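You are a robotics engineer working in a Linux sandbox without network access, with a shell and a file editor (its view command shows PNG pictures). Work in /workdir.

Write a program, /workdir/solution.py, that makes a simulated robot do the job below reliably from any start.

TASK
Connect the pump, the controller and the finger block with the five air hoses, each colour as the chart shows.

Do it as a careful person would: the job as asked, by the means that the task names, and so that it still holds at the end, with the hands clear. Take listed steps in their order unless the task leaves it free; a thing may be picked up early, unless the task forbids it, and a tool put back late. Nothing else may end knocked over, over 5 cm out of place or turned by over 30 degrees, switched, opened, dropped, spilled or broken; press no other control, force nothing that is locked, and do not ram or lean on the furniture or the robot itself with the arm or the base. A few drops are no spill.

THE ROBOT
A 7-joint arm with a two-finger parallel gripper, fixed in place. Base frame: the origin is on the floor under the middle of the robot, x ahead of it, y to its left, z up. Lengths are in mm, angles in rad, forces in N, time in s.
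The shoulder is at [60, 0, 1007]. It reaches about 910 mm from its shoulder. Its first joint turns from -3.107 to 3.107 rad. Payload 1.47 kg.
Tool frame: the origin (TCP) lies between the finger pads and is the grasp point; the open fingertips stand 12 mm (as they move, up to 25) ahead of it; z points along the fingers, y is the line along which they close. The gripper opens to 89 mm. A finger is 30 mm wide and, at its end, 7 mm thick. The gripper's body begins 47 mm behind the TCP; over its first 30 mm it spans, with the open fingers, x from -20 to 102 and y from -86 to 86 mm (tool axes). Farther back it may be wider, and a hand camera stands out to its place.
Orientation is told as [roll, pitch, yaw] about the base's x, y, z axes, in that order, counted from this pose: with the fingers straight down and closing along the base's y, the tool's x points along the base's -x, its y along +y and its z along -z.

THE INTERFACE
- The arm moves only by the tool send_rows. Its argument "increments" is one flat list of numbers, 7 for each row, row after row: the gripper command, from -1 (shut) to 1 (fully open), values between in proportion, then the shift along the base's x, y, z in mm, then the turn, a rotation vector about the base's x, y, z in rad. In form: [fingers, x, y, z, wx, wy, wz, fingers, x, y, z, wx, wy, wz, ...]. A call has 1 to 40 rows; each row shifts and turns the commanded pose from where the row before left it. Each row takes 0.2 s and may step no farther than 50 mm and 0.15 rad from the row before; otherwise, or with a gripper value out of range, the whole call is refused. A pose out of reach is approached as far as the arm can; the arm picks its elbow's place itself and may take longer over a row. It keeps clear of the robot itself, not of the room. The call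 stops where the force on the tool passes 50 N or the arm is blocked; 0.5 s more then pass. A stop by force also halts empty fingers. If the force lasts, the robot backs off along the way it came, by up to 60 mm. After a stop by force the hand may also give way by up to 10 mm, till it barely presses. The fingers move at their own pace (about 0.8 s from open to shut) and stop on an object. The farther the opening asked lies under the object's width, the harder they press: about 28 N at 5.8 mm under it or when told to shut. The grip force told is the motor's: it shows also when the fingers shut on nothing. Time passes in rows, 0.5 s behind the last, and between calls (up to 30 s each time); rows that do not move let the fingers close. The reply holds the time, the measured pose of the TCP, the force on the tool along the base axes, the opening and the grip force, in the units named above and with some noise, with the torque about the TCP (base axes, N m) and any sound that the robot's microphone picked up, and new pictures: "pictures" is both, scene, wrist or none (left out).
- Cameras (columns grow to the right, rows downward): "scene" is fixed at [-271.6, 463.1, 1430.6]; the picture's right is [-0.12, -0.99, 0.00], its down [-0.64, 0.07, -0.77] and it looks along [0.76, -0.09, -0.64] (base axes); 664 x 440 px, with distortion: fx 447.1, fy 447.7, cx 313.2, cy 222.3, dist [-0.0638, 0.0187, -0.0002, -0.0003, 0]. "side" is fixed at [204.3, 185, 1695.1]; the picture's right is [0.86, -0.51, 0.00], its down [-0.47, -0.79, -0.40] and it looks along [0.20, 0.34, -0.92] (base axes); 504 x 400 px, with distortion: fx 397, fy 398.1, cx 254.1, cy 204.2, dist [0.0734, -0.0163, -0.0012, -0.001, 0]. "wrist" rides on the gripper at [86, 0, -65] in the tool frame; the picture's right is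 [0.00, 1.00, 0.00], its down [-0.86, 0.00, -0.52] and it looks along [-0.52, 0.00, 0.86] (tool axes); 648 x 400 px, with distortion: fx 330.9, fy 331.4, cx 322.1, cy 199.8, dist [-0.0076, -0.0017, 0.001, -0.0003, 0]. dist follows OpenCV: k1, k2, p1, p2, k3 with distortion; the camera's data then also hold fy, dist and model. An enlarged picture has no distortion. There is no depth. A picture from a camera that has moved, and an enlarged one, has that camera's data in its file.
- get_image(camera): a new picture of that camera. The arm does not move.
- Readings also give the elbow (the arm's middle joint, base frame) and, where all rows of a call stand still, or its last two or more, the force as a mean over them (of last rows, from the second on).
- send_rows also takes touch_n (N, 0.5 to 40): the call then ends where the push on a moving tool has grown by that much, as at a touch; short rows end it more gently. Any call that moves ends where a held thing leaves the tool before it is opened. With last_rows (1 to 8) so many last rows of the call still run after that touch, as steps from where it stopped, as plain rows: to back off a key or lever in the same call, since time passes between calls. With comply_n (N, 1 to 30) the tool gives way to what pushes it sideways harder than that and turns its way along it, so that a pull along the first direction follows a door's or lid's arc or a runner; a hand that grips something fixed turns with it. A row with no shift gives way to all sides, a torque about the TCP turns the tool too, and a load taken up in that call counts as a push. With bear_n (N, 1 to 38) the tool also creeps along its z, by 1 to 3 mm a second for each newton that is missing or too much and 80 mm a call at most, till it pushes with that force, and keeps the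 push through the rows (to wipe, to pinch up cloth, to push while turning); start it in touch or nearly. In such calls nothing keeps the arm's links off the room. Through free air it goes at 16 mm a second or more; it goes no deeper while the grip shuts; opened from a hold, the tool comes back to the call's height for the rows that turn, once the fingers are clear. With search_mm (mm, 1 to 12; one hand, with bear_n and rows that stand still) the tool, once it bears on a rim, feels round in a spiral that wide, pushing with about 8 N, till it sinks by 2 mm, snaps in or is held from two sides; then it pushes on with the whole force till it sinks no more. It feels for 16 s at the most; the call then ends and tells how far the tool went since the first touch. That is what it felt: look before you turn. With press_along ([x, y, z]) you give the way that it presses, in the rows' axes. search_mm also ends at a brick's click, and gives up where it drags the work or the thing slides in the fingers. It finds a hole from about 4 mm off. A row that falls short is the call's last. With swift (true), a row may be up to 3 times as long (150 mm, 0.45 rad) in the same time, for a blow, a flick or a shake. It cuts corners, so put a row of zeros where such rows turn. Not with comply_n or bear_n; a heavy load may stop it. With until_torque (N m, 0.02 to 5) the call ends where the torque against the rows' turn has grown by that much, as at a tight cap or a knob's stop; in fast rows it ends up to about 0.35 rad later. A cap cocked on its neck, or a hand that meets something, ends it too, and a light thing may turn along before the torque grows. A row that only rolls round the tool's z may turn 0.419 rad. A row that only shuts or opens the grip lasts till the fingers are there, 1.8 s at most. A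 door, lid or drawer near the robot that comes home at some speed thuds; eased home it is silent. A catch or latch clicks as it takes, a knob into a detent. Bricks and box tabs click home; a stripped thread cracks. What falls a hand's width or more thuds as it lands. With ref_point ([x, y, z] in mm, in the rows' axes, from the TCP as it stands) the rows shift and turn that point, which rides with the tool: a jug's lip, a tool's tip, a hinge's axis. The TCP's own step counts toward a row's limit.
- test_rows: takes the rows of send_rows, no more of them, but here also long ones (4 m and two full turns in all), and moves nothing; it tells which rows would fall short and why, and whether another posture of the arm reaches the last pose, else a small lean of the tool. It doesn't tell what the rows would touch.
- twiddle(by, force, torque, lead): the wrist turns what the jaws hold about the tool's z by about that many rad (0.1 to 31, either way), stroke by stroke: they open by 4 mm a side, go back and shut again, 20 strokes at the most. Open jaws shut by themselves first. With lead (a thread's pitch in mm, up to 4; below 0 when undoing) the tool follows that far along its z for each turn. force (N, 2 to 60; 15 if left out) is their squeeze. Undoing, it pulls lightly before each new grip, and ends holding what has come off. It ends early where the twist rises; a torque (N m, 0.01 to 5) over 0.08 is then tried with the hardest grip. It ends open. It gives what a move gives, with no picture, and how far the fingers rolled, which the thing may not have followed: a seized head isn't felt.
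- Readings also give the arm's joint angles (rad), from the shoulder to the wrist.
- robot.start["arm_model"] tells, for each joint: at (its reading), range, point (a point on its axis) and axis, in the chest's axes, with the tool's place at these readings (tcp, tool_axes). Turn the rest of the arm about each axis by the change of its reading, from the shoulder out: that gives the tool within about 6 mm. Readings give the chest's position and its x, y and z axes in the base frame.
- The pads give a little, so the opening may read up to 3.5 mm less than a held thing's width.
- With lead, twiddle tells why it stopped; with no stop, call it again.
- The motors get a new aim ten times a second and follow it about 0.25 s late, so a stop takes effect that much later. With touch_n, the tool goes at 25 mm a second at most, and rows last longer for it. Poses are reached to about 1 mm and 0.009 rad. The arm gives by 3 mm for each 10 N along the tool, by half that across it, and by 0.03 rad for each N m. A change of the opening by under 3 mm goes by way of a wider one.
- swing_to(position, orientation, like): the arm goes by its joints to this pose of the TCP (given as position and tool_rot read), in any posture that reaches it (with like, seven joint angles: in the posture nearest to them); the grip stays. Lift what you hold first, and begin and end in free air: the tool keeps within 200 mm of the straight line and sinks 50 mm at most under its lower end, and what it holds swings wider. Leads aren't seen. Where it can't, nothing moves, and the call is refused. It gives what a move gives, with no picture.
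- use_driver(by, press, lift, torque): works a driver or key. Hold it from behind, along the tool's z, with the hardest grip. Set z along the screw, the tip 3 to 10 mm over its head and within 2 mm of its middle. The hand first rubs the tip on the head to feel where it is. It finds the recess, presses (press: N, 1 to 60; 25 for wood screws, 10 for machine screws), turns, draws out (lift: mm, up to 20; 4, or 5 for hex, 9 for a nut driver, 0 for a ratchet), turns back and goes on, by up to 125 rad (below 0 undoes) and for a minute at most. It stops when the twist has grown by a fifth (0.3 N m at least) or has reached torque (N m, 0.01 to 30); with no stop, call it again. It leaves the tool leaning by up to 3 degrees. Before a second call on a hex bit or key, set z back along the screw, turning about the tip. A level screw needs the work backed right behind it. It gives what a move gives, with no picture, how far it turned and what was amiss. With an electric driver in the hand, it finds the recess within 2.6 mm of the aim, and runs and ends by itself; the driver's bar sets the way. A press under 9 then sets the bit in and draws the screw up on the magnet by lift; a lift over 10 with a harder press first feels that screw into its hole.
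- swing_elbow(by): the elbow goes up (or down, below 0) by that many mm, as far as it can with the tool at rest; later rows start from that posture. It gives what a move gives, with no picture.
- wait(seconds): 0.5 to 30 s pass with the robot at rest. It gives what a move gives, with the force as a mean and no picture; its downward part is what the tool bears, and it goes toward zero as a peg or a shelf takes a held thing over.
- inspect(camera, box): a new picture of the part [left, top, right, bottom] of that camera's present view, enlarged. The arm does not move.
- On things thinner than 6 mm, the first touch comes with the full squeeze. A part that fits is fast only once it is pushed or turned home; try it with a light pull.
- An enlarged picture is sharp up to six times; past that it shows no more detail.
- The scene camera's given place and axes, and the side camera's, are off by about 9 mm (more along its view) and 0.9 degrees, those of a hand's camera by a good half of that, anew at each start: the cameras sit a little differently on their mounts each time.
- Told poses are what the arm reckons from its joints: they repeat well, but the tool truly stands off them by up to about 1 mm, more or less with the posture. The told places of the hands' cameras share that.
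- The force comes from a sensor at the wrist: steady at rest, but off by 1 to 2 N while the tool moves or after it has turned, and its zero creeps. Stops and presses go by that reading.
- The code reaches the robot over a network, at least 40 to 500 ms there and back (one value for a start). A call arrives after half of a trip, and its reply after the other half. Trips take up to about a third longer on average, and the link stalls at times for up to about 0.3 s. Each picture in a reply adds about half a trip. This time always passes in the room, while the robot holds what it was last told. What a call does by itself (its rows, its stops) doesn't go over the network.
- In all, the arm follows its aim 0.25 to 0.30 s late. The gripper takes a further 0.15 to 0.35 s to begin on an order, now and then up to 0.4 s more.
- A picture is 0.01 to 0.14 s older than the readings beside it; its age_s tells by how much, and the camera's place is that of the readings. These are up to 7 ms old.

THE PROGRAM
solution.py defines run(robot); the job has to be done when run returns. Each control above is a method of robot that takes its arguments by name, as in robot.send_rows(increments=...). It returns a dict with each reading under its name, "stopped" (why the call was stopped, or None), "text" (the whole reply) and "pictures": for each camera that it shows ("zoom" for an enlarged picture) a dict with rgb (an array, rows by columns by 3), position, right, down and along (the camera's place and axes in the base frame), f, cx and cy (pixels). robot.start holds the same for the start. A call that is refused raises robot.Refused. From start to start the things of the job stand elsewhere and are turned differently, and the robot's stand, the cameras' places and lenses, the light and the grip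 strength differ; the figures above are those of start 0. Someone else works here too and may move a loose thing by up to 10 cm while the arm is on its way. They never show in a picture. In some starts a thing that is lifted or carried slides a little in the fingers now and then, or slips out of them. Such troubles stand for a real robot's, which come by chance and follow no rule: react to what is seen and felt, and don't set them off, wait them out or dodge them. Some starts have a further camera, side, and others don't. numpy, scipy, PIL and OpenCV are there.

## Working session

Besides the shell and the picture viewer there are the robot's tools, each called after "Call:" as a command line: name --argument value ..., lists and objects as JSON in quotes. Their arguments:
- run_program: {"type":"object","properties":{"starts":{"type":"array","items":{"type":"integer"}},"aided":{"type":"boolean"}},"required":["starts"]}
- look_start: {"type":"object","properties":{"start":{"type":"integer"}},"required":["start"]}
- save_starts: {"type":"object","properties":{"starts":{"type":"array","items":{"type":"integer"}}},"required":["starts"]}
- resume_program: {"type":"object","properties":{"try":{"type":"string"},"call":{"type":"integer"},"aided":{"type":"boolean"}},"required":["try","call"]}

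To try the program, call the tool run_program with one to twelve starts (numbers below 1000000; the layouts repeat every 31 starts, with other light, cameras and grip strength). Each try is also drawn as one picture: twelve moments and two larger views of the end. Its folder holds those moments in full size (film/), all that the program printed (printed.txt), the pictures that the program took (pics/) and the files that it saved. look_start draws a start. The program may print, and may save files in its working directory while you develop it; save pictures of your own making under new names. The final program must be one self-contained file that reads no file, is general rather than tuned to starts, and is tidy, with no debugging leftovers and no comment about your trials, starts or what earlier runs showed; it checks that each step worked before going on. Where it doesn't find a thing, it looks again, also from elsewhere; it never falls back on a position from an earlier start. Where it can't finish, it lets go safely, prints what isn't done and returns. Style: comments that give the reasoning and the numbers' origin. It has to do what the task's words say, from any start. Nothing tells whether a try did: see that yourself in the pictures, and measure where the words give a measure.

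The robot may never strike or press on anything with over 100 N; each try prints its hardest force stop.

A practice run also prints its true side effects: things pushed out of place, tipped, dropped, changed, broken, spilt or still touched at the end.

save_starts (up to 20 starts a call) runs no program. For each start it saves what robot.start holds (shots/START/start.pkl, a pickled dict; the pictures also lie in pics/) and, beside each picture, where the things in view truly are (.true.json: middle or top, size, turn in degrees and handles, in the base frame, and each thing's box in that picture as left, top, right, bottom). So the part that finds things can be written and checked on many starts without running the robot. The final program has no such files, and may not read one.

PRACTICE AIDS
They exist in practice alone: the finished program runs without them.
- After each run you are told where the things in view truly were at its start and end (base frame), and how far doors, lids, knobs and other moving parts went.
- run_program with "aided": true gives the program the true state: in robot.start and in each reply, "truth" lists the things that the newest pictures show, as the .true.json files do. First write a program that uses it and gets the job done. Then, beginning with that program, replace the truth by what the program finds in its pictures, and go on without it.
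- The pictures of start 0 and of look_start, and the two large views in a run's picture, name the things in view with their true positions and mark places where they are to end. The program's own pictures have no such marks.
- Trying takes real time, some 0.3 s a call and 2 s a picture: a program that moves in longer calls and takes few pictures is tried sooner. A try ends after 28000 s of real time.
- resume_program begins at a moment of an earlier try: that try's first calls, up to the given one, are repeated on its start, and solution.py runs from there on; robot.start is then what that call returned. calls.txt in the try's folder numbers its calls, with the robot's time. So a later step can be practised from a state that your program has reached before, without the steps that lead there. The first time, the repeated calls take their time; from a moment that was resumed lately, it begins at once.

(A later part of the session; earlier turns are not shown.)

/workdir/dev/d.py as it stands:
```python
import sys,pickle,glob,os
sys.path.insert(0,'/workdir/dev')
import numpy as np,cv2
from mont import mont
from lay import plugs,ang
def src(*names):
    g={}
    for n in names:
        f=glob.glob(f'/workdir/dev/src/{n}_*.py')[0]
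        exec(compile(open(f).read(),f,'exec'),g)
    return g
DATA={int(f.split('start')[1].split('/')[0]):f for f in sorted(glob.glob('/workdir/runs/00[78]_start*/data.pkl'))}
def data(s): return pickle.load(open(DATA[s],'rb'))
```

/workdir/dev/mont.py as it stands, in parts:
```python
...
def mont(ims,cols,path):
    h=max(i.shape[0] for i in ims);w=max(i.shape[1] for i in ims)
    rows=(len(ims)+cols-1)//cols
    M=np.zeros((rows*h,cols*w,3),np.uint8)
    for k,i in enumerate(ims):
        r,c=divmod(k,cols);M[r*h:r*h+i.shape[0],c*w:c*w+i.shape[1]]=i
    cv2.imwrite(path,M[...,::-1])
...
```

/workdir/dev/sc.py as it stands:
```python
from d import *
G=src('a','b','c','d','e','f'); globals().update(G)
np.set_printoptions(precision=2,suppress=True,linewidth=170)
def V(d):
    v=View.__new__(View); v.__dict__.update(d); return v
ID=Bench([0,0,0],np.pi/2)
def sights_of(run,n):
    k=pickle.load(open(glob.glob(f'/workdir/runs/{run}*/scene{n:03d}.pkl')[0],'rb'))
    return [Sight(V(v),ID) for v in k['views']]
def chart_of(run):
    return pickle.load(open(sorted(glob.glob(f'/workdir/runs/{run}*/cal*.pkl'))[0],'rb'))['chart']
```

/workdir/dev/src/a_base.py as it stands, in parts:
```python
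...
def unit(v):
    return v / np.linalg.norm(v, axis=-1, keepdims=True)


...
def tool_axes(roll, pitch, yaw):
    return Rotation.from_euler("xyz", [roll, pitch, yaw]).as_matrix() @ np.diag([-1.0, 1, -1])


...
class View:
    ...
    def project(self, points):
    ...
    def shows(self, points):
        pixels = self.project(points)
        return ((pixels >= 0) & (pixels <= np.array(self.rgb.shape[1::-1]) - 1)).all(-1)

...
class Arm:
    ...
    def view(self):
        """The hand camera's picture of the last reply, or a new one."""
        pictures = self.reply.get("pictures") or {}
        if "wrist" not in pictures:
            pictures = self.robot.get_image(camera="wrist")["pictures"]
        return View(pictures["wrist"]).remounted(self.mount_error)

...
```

```bash
cd /workdir; grep -v "swing" runs/011_start58/log.txt | cut -c1-200
```

```text
[5 267 360] TEXT out of reach, approached as far as the arm can: row 4 (row 4: joint 7 at its end (1 is at the shoulder); short by 30.0 mm and 0.0 rad)
[5 267 364] in ports P:11.5 2:12.0 B:12.5 MISSING 1
[6 272 369] TEXT out of reach, approached as far as the arm can: row 1 (row 1: joint 7 at its end (1 is at the shoulder); short by 28.0 mm and 0.0 rad)
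[8 276 375] TEXT out of reach, approached as far as the arm can: row 5 (row 5: joint 7 at its end (1 is at the shoulder); short by 11.0 mm and 0.07 rad)
[11 282 388] in ports P:12.0 2:12.5 B:13.0 MISSING 1
[11 282 389] == drag blue by [-63. -14.   0.] at [ 531. -192.    2.] cost 1.32
[15 299 406] down: touched True short 0.5 bite 1.5 [0.1 0.5 0.5]
[17 302 411] width 4.6
[23 315 443] TEXT out of reach, approached as far as the arm can: row 8 (row 8: joint 7 at its end (1 is at the shoulder); short by 3.0 mm and 0.017 rad)
[28 324 461] in ports P:11.5 2:12.0 B:11.5 
[28 324 461] r86,-32,6°:0.10 g167,-50,24°:0.15 b528,-190,-72°:0.10 w324,-47,-18°:0.10 w371,-47,-12°:0.10 y63,-144,-12°:0.10 y18,-135,-12°:0.10
[28 324 462] == park blue 528 -> [ 445. -170.    6.] -0.51
[30 332 470] hover [0.1 0.6 0. ] 0.01 score 0.67 0.62
[32 339 477] down: touched True short 0.5 bite 5.7 [0.8 0.1 0.5]
[34 342 481] width 12.9
[39 356 521] TEXT out of reach, approached as far as the arm can: row 5 (row 5: joint 7 at its end (1 is at the shoulder); short by 20.0 mm and 0.105 rad)
[41 361 527] TEXT out of reach, approached as far as the arm can: row 4 (row 4: joint 7 at its end (1 is at the shoulder); short by 3.0 mm and 0.017 rad)
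[44 367 539] in ports P:12.0 2:12.5 B:13.0 
[44 367 540] r86,-33,6°:0.10 g166,-48,25°:0.14 b556,-178,-82°:0.10 w324,-46,-14°:0.11 w370,-52,-11°:0.11 y18,-135,-12°:0.10 y63,-144,-12°:0.11
[44 367 540] == green 166 -> C
[44 367 542] == park green 166 -> [170. -45.   6.] 0.3
[44 367 542] no hover True
[52 389 567] TEXT out of reach, approached as far as the arm can: row 2 (row 2: joint 7 at its end (1 is at the shoulder); short by 10.0 mm and 0.0 rad)
[52 389 570] in ports P:12.5 2:13.0 B:13.0 
[52 389 571] r86,-32,7°:0.11 g166,-47,26°:0.49 b556,-178,-81°:0.14 w323,-46,-14°:0.10 w370,-51,-10°:0.10 y18,-135,-12°:0.10 y63,-144,-12°:0.10
[52 389 571] == green 166 -> C
[52 389 572] == park green 166 -> [165. -47.   6.] 0.31
[52 389 573] no hover True
[55 400 583] TEXT out of reach, approached as far as the arm can: row 1 (row 1: joint 7 at its end (1 is at the shoulder); short by 37.0 mm and 0.0 rad)
[60 409 601] in ports P:11.5 2:12.0 B:13.0 
[60 409 601] r86,-32,6°:0.10 g166,-48,25°:0.65 b556,-177,-82°:0.11 w324,-46,-15°:0.10 w370,-51,-11°:0.11 y63,-145,-12°:0.13 y18,-135,-12°:0.11
[60 409 601] == green 166 -> C
[60 409 603] == park green 166 -> [165. -48.   6.] 0.3
[60 409 603] no hover True
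[68 430 629] TEXT out of reach, approached as far as the arm can: row 2 (row 2: joint 7 at its end (1 is at the shoulder); short by 10.0 mm and 0.0 rad)
[68 430 632] in ports P:12.0 2:12.5 B:12.5 
[68 430 633] r86,-32,6°:0.10 g166,-47,26°:0.87 b556,-178,-82°:0.10 w324,-46,-15°:0.10 w370,-51,-11°:0.10 y18,-135,-12°:0.13 y63,-144,-12°:0.11
[68 430 633] == green 166 -> C
[70 443 645] hover [ 0.2 -0.5  0. ] 0.0 score 0.32 0.54
[72 450 656] down: touched True short 0.1 bite 5.5 [0.4 0.3 0.1]
[74 453 662] width 13.3
[76 459 685] held [ 0.59  0.01 -0.13] [-0.    -0.007 -0.014] 0.76 port [-0.19  0.   -0.22] 0.90
[79 466 703] aligned [ 0.2 -3.5 -0.3] level -0.20 touch [ 0.1  3.7 -0.4] [-1.3 -3.5  0.9]
[80 468 710] push: depth 10.5 [ -3.9 -13.9   3.8] ['snap'] False
[81 472 716] pull 5.1 N, back 0.1
[89 490 743] in ports P:11.5 2:12.5 B:12.5 C:12.0 
[89 490 743] r86,-32,6°:0.10 b556,-178,-82°:0.11 w323,-46,-14°:0.11 w370,-51,-11°:0.10 y18,-135,-12°:0.11 y63,-144,-12°:0.10
[89 490 743] == yellow 63 -> V
[91 498 752] hover [ 0.1 -0.5  0. ] 0.0 score 0.81 0.84
[93 505 759] down: touched True short 0.4 bite 5.5 [-0.2  0.1  0.4]
[95 508 763] width 12.9
[97 512 777] held [-0.15  0.13 -0.77] [ 0.    -0.012 -0.006] 0.83 port [-0.29  0.   -0.57] 0.88
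[100 519 791] aligned [ 0. -3.  0.] level -0.20 touch [-0.1  3.8 -0. ] [-0.1 -3.   0.5]
[101 522 799] push: depth 10.4 [ 0.4 -0.8 -1.5] ['snap'] True
[102 524 802] pull 2.0 N, back 0.0
[109 538 822] TEXT out of reach, approached as far as the arm can: row 4 (row 4: joint 7 at its end (1 is at the shoulder); short by 28.0 mm and 0.0 rad)
[109 538 825] in ports P:12.0 V:10.5 2:12.5 B:13.0 C:12.5 
[109 538 825] r84,-29,9°:0.10 b556,-178,-82°:0.15 w323,-46,-14°:0.10 w370,-51,-11°:0.10 y5,-114,42°:0.10
[109 538 825] == yellow 5 -> VAC
[109 538 827] == park yellow 5 -> [  40. -114.    6.] 0.52
[109 538 828] no hover True
[112 549 839] TEXT out of reach, approached as far as the arm can: row 1 (row 1: joint 7 at its end (1 is at the shoulder); short by 22.0 mm and 0.017 rad)
[118 561 861] in ports P:11.5 V:10.5 2:12.0 B:13.0 C:13.0 
[118 561 861] r84,-29,9°:0.10 b556,-178,-82°:0.11 w369,-52,170°:inf w323,-46,-14°:0.16 y5,-114,42°:0.47
[118 561 861] == blue 556 -> 1
[119 569 869] hover [-0.3  0.5  0. ] -0.01 score 0.55 0.59
[121 576 876] down: touched True short 0.5 bite 6.7 [ 1.6 -0.7  0.5]
[123 579 880] width 12.9
[124 583 897] TEXT out of reach, approached as far as the arm can: row 14 (row 14: joint 7 at its end (1 is at the shoulder); short by 2.0 mm and 0.087 rad)
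[125 585 901] TEXT out of reach, approached as far as the arm can: row 2 (row 2: joint 7 at its end (1 is at the shoulder); short by 0.0 mm and 0.087 rad)
[128 590 910] TEXT out of reach, approached as far as the arm can: row 1 (row 1: joint 7 at its end (1 is at the shoulder); short by 38.0 mm and 0.14 rad)
[133 600 928] in ports P:12.0 V:11.0 2:12.5 B:12.5 C:12.5 MISSING 1
[133 600 930] r84,-29,8°:0.10 w370,-56,1°:0.10 w322,-49,-3°:0.15 y5,-114,42°:0.47
[133 600 930] == white 370 -> A
[135 611 941] hover [ 0.3 -0.5  0. ] 0.0 score 0.60 0.26
[137 617 946] down: touched True short 0.8 bite 5.9 [0.1 0.2 0.8]
[139 620 950] width 12.9
[141 624 965] held [ 0.01 -0.22 -0.62] [-0.    -0.005  0.002] 0.82 port [-0.36 -0.   -0.31] 0.91
[145 632 982] aligned [-0.2 -2.5  0.5] level -0.20 touch [ 0.2  4.3 -0. ] [ 0.2 -3.5  0.9]
[146 634 991] push: depth 11.0 [-0.2 -0.9 -0.5] ['snap'] True
[147 636 994] pull 3.4 N, back 0.0
[151 642 1002] TEXT out of reach, approached as far as the arm can: row 3 (row 3: joint 7 at its end (1 is at the shoulder); short by 9.0 mm and 0.017 rad)
[154 648 1014] in ports P:11.5 V:11.5 2:12.0 A:13.0 B:12.0 C:12.5 MISSING 1
[162 666 1038] TEXT out of reach, approached as far as the arm can: row 2 (row 2: joint 7 at its end (1 is at the shoulder); short by 10.0 mm and 0.0 rad)
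[162 666 1041] in ports P:12.0 V:10.5 2:12.5 A:13.0 B:13.0 C:13.0 MISSING 1
[162 666 1042] == drag blue by [-65.  -3.   0.] at [ 531. -187.    6.] cost 1.17
[166 681 1059] down: touched True short 0.5 bite 5.0 [0.3 0.4 0.5]
[168 684 1065] width 4.6
[174 696 1100] TEXT out of reach, approached as far as the arm can: row 7 (row 7: joint 7 at its end (1 is at the shoulder); short by 17.0 mm and 0.122 rad)
[179 706 1119] in ports P:11.5 V:9.0 2:12.0 A:12.0 B:11.0 C:12.5 MISSING 1
[179 706 1120] r84,-29,9°:0.11 b542,-149,-57°:0.10 y5,-114,42°:0.46
[179 706 1120] == blue 542 -> 1
[181 717 1131] hover [0.3 0.5 0. ] 0.0 score 0.61 0.60
[183 724 1137] down: touched True short 0.3 bite 5.5 [ 0.2 -0.4  0.3]
[185 727 1141] width 12.9
[186 730 1154] TEXT out of reach, approached as far as the arm can: row 11 (row 11: joint 7 at its end (1 is at the shoulder); short by 1.0 mm and 0.052 rad)
[187 731 1158] TEXT out of reach, approached as far as the arm can: row 2 (row 2: joint 7 at its end (1 is at the shoulder); short by 0.0 mm and 0.052 rad)
[190 736 1166] TEXT out of reach, approached as far as the arm can: row 1 (row 1: joint 7 at its end (1 is at the shoulder); short by 23.0 mm and 0.105 rad)
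[192 741 1173] TEXT out of reach, approached as far as the arm can: row 4 (row 4: joint 7 at its end (1 is at the shoulder); short by 4.0 mm and 0.017 rad)
[195 747 1186] in ports P:12.0 V:11.5 2:12.5 A:13.0 B:12.0 C:12.5 MISSING 1
[195 747 1188] == drag blue by [-64. -13.   0.] at [ 533. -154.    2.] cost 1.07
[199 765 1203] down: touched True short 0.5 bite 1.5 [-0.   0.1  0.5]
[201 767 1207] width 4.6
[207 781 1244] TEXT out of reach, approached as far as the arm can: row 8 (row 8: joint 7 at its end (1 is at the shoulder); short by 14.0 mm and 0.122 rad)
[213 792 1263] in ports P:12.0 V:10.5 2:12.5 A:13.0 B:13.0 C:13.0 
[213 792 1263] r84,-29,9°:0.10 b524,-130,-46°:0.10 w304,-22,2°:0.26 y5,-114,42°:0.47
[213 792 1263] == blue 524 -> 1
[214 800 1270] hover [ 0.7 -0.   0. ] 0.0 score 0.59 0.59
[216 806 1276] down: touched True short 0.5 bite 6.3 [0.9 0.2 0.5]
[218 809 1280] width 12.9
[220 817 1310] held [ 0.19 -0.13 -1.5 ] [ 0.    -0.005 -0.007] 0.80 port [-0.44  0.   -0.41] 0.90
[224 825 1331] aligned [-0.  -2.7  0.5] level -0.20 touch [0.  4.1 0. ] [ 0.7 -3.4  0.5]
[225 828 1341] push: depth 11.1 [ 0.4 -1.7 -1. ] ['snap'] True
[226 830 1343] pull 3.9 N, back 0.1
[234 845 1365] TEXT out of reach, approached as far as the arm can: row 4 (row 4: joint 7 at its end (1 is at the shoulder); short by 29.0 mm and 0.0 rad)
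[234 845 1367] in ports P:11.5 V:11.0 1:11.5 2:12.5 A:13.0 B:12.0 C:12.5 MISSING 1
[235 848 1371] TEXT out of reach, approached as far as the arm can: row 1 (row 1: joint 7 at its end (1 is at the shoulder); short by 21.0 mm and 0.017 rad)
[240 859 1389] in ports P:12.0 V:10.0 1:11.5 2:12.5 A:13.0 B:13.0 C:13.0 
[240 859 1389] r84,-28,9°:0.10 w295,-21,-14°:inf y5,-114,42°:0.47
[240 859 1389] == drag white by [ 40. -20.   0.] at [ 269. -154.    2.] cost 0.84
[240 859 1389] no hover True
[248 876 1412] TEXT out of reach, approached as far as the arm can: row 1 (row 1: joint 7 at its end (1 is at the shoulder); short by 37.0 mm and 0.0 rad)
[248 876 1414] in ports P:12.0 V:10.0 1:12.0 2:12.0 A:12.5 B:13.0 C:12.5 
[248 876 1414] r84,-29,8°:0.10 w296,-22,-16°:inf y5,-114,42°:0.47
[248 876 1415] == drag white by [ 27. -36.   0.] at [ 269. -131.    2.] cost 0.81
[252 890 1435] down: touched True short 0.6 bite 1.5 [-0.3  0.   0.6]
[254 893 1441] width 4.2
[260 905 1474] TEXT out of reach, approached as far as the arm can: row 6 (row 6: joint 7 at its end (1 is at the shoulder); short by 36.0 mm and 0.052 rad)
[265 915 1492] in ports P:11.5 V:10.5 1:12.5 2:12.5 A:13.0 B:13.0 C:13.0 MISSING 1
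[265 915 1493] == drag white by [-26. -15.   0.] at [ 262. -132.    2.] cost 0.60
[269 932 1512] down: touched True short 0.7 bite 1.5 [ 0.2 -0.2  0.7]
[271 935 1518] width 4.2
[277 946 1547] TEXT out of reach, approached as far as the arm can: row 7 (row 7: joint 7 at its end (1 is at the shoulder); short by 6.0 mm and 0.0 rad)
[279 950 1553] TEXT out of reach, approached as far as the arm can: row 5 (row 5: joint 7 at its end (1 is at the shoulder); short by 17.0 mm and 0.087 rad)
[282 956 1563] in ports P:12.0 V:10.0 1:13.0 2:12.5 A:13.0 B:13.0 C:13.0 
[282 956 1563] r84,-28,9°:0.13 w233,-22,5°:inf y5,-114,42°:0.48
[282 956 1564] == drag white by [-31. -33.   0.] at [ 243. -110.    2.] cost 0.89
[286 969 1583] down: touched True short 0.6 bite 1.5 [0.1 0.2 0.6]
[288 972 1588] width 4.2
[299 995 1631] TEXT out of reach, approached as far as the arm can: row 1 (row 1: joint 7 at its end (1 is at the shoulder); short by 39.0 mm and 0.0 rad)
[299 995 1633] in ports P:11.5 V:10.0 1:12.0 2:12.0 A:12.5 B:13.0 C:13.0 MISSING 1
[299 995 1634] == drag white by [ 53. -73.   0.] at [205. -66.   6.] cost 1.14
[299 995 1634] no hover True
[302 1003 1641] TEXT out of reach, approached as far as the arm can: row 1 (row 1: joint 7 at its end (1 is at the shoulder); short by 38.0 mm and 0.0 rad)
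[307 1013 1658] in ports P:12.0 V:10.5 1:11.5 2:12.5 A:13.0 B:13.0 C:13.0 MISSING 1
[307 1013 1659] r84,-29,8°:0.11 y5,-114,42°:0.47
[307 1013 1659] == yellow 5 -> VAC
[307 1013 1661] == park yellow 5 -> [  40. -114.    6.] 0.52
[307 1013 1662] no hover True
[317 1039 1689] TEXT out of reach, approached as far as the arm can: row 2 (row 2: joint 7 at its end (1 is at the shoulder); short by 8.0 mm and 0.0 rad)
[317 1039 1691] in ports P:12.5 V:10.5 1:12.5 2:12.5 A:13.0 B:13.0 C:13.0 MISSING 1
[317 1039 1693] == drag white by [ 35. -55.   0.] at [215. -80.   6.] cost 1.22
[317 1039 1693] no hover True
[320 1048 1700] TEXT out of reach, approached as far as the arm can: row 1 (row 1: joint 7 at its end (1 is at the shoulder); short by 37.0 mm and 0.0 rad)
[325 1058 1716] in ports P:11.5 V:13.0 1:12.5 2:12.0 A:12.0 B:12.0 C:13.0 MISSING 1
[325 1058 1717] r84,-29,8°:0.10 y6,-114,42°:0.57
[325 1058 1717] == yellow 6 -> VAC
[325 1058 1720] == park yellow 6 -> [  40. -114.    6.] 0.51
[325 1058 1720] no hover True
[333 1081 1742] TEXT out of reach, approached as far as the arm can: row 2 (row 2: joint 7 at its end (1 is at the shoulder); short by 10.0 mm and 0.0 rad)
[333 1081 1745] in ports P:12.0 V:10.5 1:12.0 2:12.5 A:13.0 B:13.0 C:13.0 MISSING 1
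[333 1081 1746] == drag white by [ 36. -54.   0.] at [222. -90.   2.] cost 1.23
[333 1081 1747] no hover True
[336 1092 1755] TEXT out of reach, approached as far as the arm can: row 1 (row 1: joint 7 at its end (1 is at the shoulder); short by 30.0 mm and 0.0 rad)
[342 1104 1772] in ports P:12.5 V:10.0 1:12.0 2:12.5 A:13.0 B:13.0 C:13.0 MISSING 1
[342 1104 1774] r84,-29,9°:0.10 y5,-114,42°:0.90
[342 1104 1774] == yellow 5 -> VAC
[342 1104 1776] == park yellow 5 -> [  40. -114.    6.] 0.52
[342 1104 1776] no hover True
[350 1126 1801] TEXT out of reach, approached as far as the arm can: row 1 (row 1: joint 7 at its end (1 is at the shoulder); short by 37.0 mm and 0.0 rad)
[350 1126 1804] in ports P:11.5 V:10.5 1:12.0 2:12.0 A:12.5 B:13.0 C:13.0 MISSING 1
[350 1126 1805] == drag white by [ 51. -74.   0.] at [201. -60.   6.] cost 1.30
[350 1126 1805] no hover True
[353 1136 1815] TEXT out of reach, approached as far as the arm can: row 1 (row 1: joint 7 at its end (1 is at the shoulder); short by 38.0 mm and 0.0 rad)
[358 1145 1829] in ports P:12.0 V:10.5 1:11.5 2:12.5 A:13.0 B:13.0 C:13.0 MISSING 1
[358 1145 1831] r84,-29,9°:0.11 y5,-114,42°:0.98
[358 1145 1831] == yellow 5 -> VAC
[358 1145 1833] == park yellow 5 -> [  40. -114.    6.] 0.52
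[358 1145 1833] no hover True
[368 1170 1858] TEXT out of reach, approached as far as the arm can: row 2 (row 2: joint 7 at its end (1 is at the shoulder); short by 10.0 mm and 0.0 rad)
[368 1170 1860] in ports P:12.5 V:10.0 1:12.0 2:13.0 A:13.0 B:13.0 C:13.0 MISSING 1
[368 1170 1862] == drag white by [ 46. -77.   0.] at [ 233. -112.    2.] cost 1.23
[368 1170 1862] no hover True
[371 1179 1869] TEXT out of reach, approached as far as the arm can: row 1 (row 1: joint 7 at its end (1 is at the shoulder); short by 37.0 mm and 0.0 rad)
[376 1189 1885] in ports P:11.5 V:10.5 1:12.0 2:13.0 A:12.5 B:12.0 C:13.0 MISSING 1
[376 1189 1886] r84,-29,8°:0.11 y6,-114,42°:1.25
[376 1189 1886] == drag yellow by [ 41. -18.   0.] at [  33. -144.    2.] cost 0.40
[376 1189 1886] no hover True
[384 1208 1906] TEXT out of reach, approached as far as the arm can: row 2 (row 2: joint 7 at its end (1 is at the shoulder); short by 9.0 mm and 0.0 rad)
[384 1208 1908] in ports P:11.5 V:11.0 1:11.5 2:12.5 A:13.0 B:13.0 C:13.0 MISSING 1
[384 1208 1910] == drag white by [  12. -119.    0.] at [ 241. -128.    2.] cost 1.34
[384 1208 1910] no hover True
[389 1220 1918] TEXT out of reach, approached as far as the arm can: row 1 (row 1: joint 7 at its end (1 is at the shoulder); short by 6.0 mm and 0.0 rad)
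[389 1220 1918] end
```

View /workdir/runs/011_start58/scenes.png

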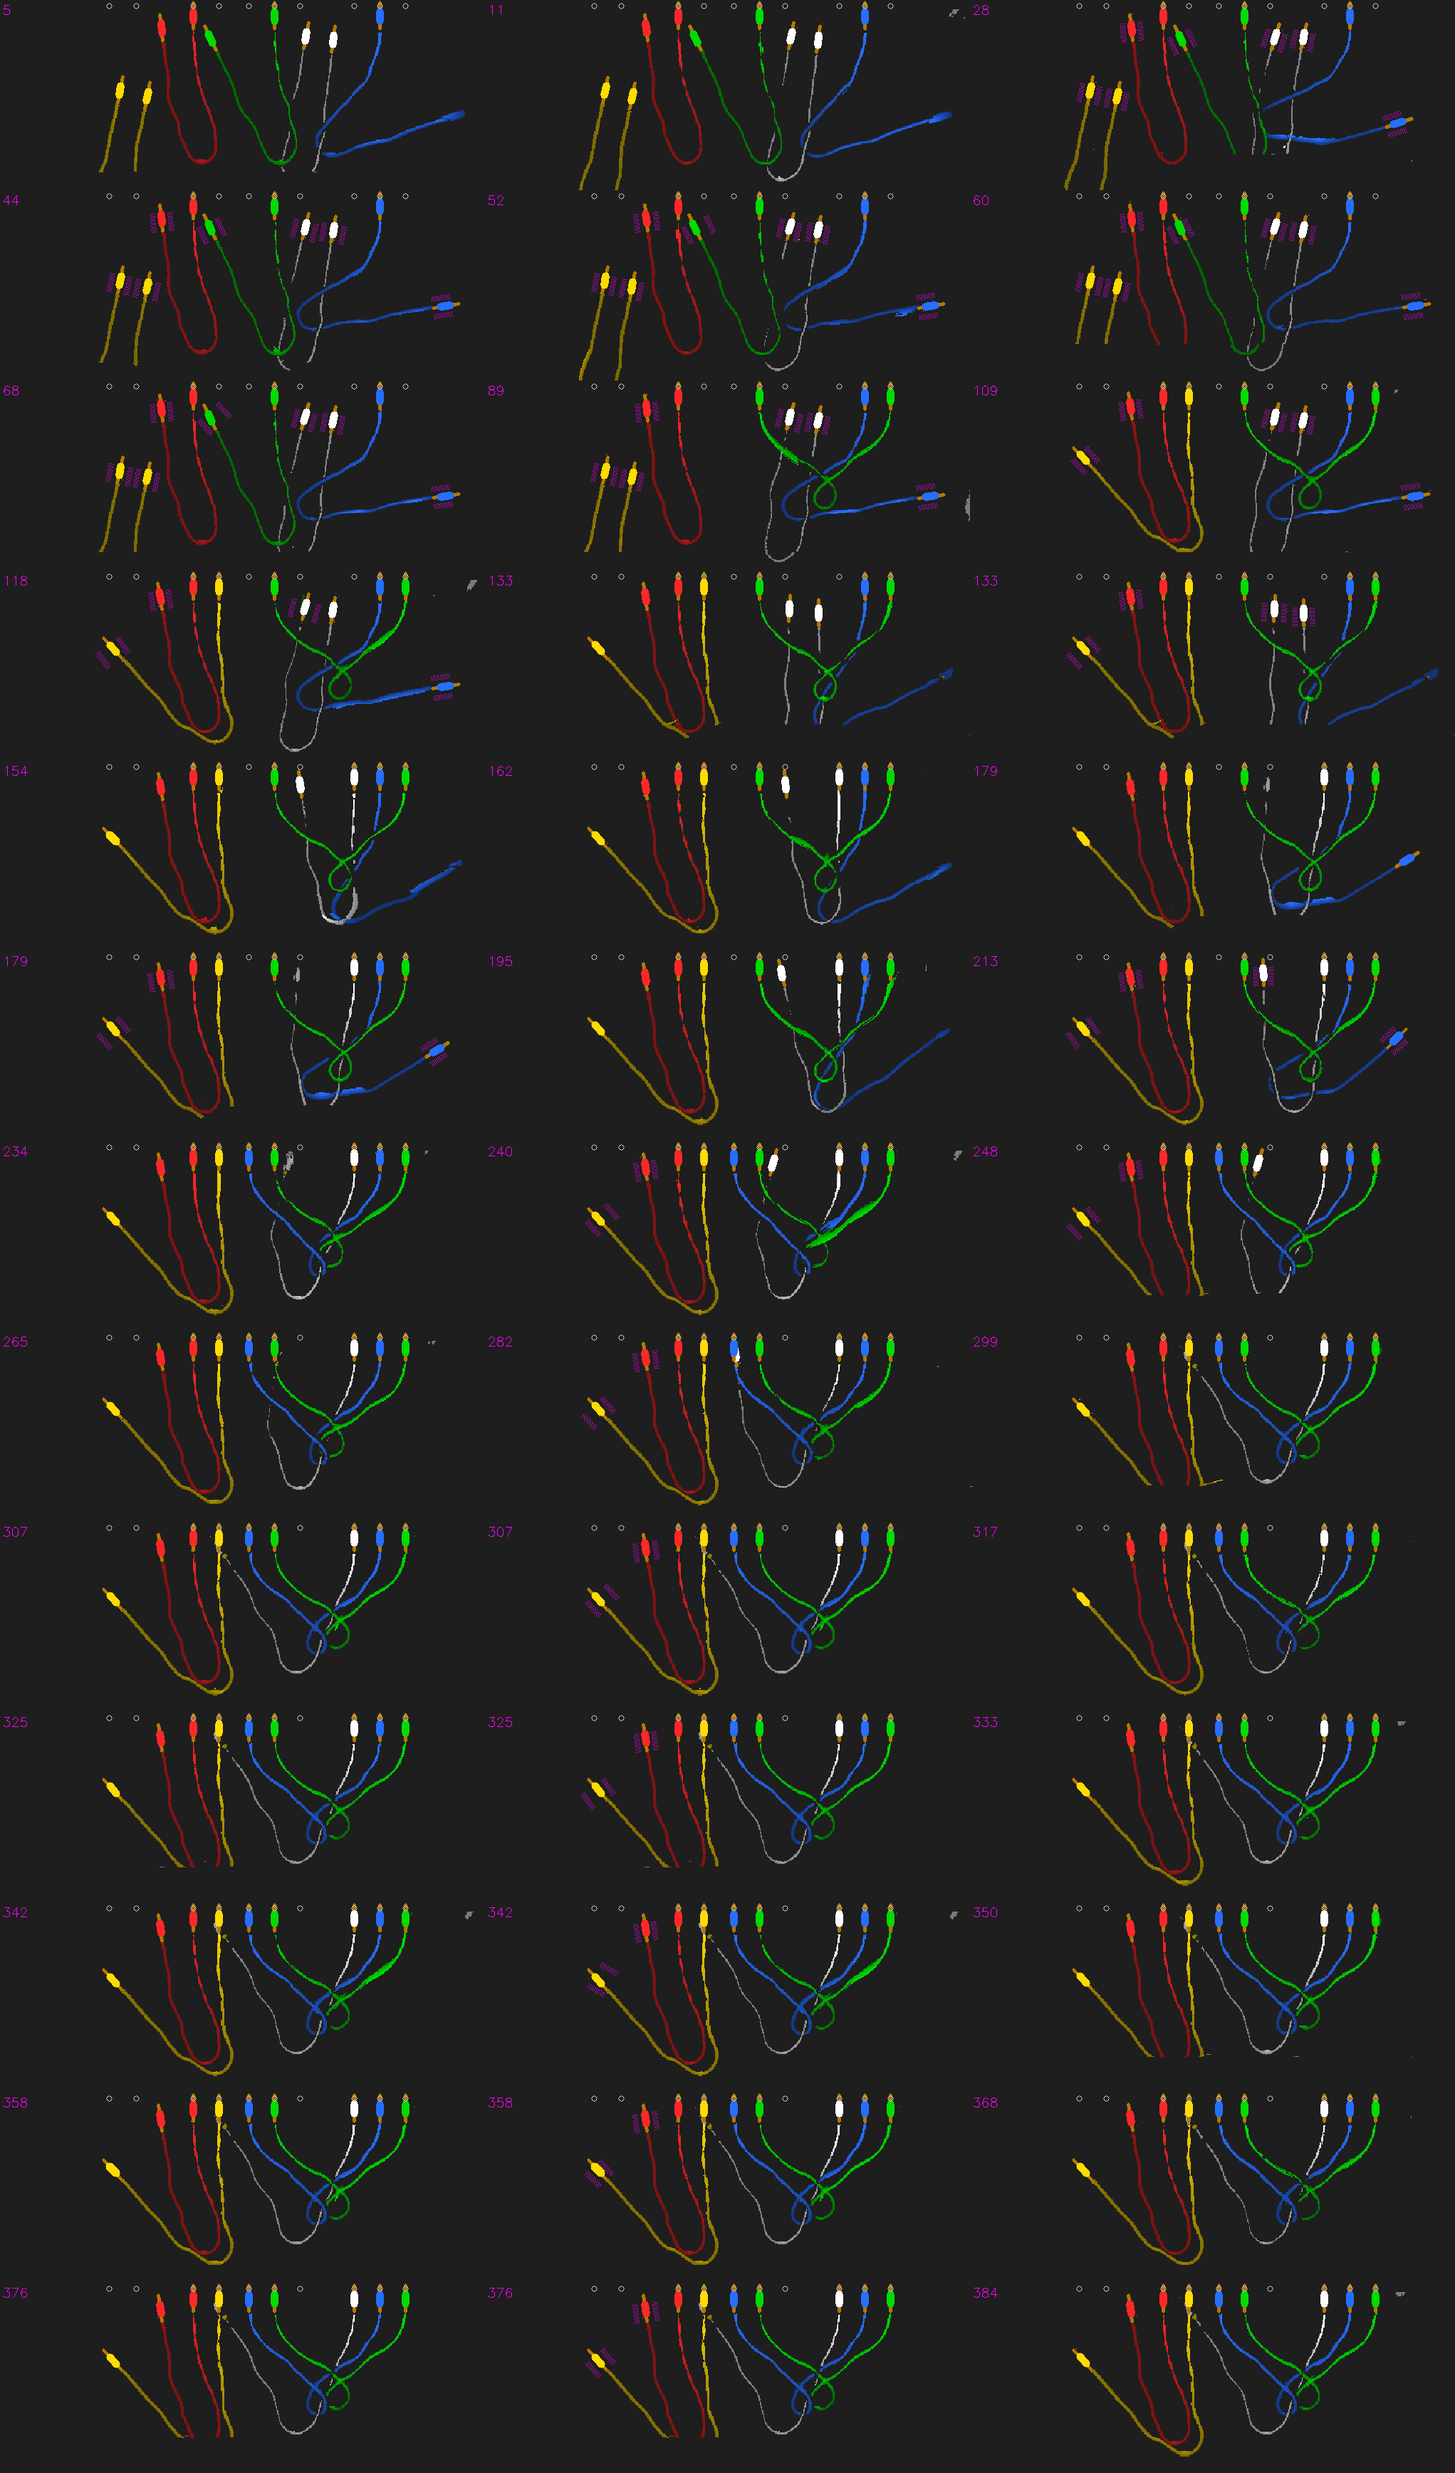

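```bash
cd /workdir/dev; python - <<'EOF'
from sc import *
st=data(58)['start']; m=st['arm_model']; print(m.keys()); print(m['tcp'],m['tool_axes'],m['at']); print(st['position'],st['chest position'],tool_axes(*st['tool_rot']), st['joint angles'])
ims=[]
for n in (118,179,234):
    S=sights_of('011',n)
    for s in S:
        p=np.array([330,-40,6.5])
        if s.view.shows(p) and unit(s.view.place-p)[2]>0.55:
            x,y=s.view.project(p).astype(int); x=np.clip(x,70,578);y=np.clip(y,60,340)
            a=s.view.rgb[y-60:y+60,x-70:x+70]; b=(np.dstack([s.colours[...,4],s.colours[...,1],1-s.open])*255).astype(np.uint8)[y-60:y+60,x-70:x+70]
            ims.append(cv2.resize(np.vstack([a,b]),None,fx=2.4,fy=2.4,interpolation=cv2.INTER_CUBIC))
    print(n,len(ims))
mont(ims,6,'v/a.png')
EOF
cat src/c_chart.py | sed -n 1,25p
```

```text
dict_keys(['at', 'range', 'point', 'axis', 'slides', 'tcp', 'tool_axes'])
[257.3, 402.3, 28.3] [[-1.0, 0.0002, 0.0006], [0.0002, 1.0, -0.0003], [-0.0006, -0.0003, -1.0]] [1.08594, -0.10437, 0.02723, 1.95966, 0.00349, 1.28683, -2.02929]
[257.1, 402.3, 1035.4] [0.0, -0.0, 1007.0] [[-1.  0.  0.]
 [ 0.  1.  0.]
 [ 0.  0. -1.]] [1.086, -0.105, 0.028, 1.96, 0.003, 1.286, -2.03]
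118 5
179 10
234 14


# ---------------------------------------------------------------- colours and the chart

COLOURS = ["red", "yellow", "green", "blue", "white"]
YELLOW, WHITE = 1, 4
HUES = np.array([2, 45, 138, 220], np.float32)    # degrees, once the camera's cast is taken out
CHART_SLOTS = np.array([0, 1, 3, 4, 5, 6, 7, 9, 10, 11])    # the chart leaves a gap between two boxes


def colour_maps(balanced):
    """How red, yellow (or brass), green and blue each pixel is, from 0 to 1. Mid grey must be (1, 1, 1)."""
    hue, saturation, value = cv2.split(cv2.cvtColor(balanced, cv2.COLOR_RGB2HSV))
    strength = np.clip((saturation - 0.12) / 0.3, 0, 1) * np.clip((value - 0.1) / 0.1, 0, 1)
    off = np.abs((hue[..., None] - HUES + 180) % 360 - 180)
    return strength[..., None] * np.clip((22 - off) / 10, 0, 1)


def read_chart(view):
    """The colour that the chart gives to each port, from left to right, or None.

    A cut across the chart just under its row of ports meets each of the four
    coloured lines twice. The uneven spacing tells which two places are left,
    and there the white line's dark outline has to show. Many cuts vote.
    """
```

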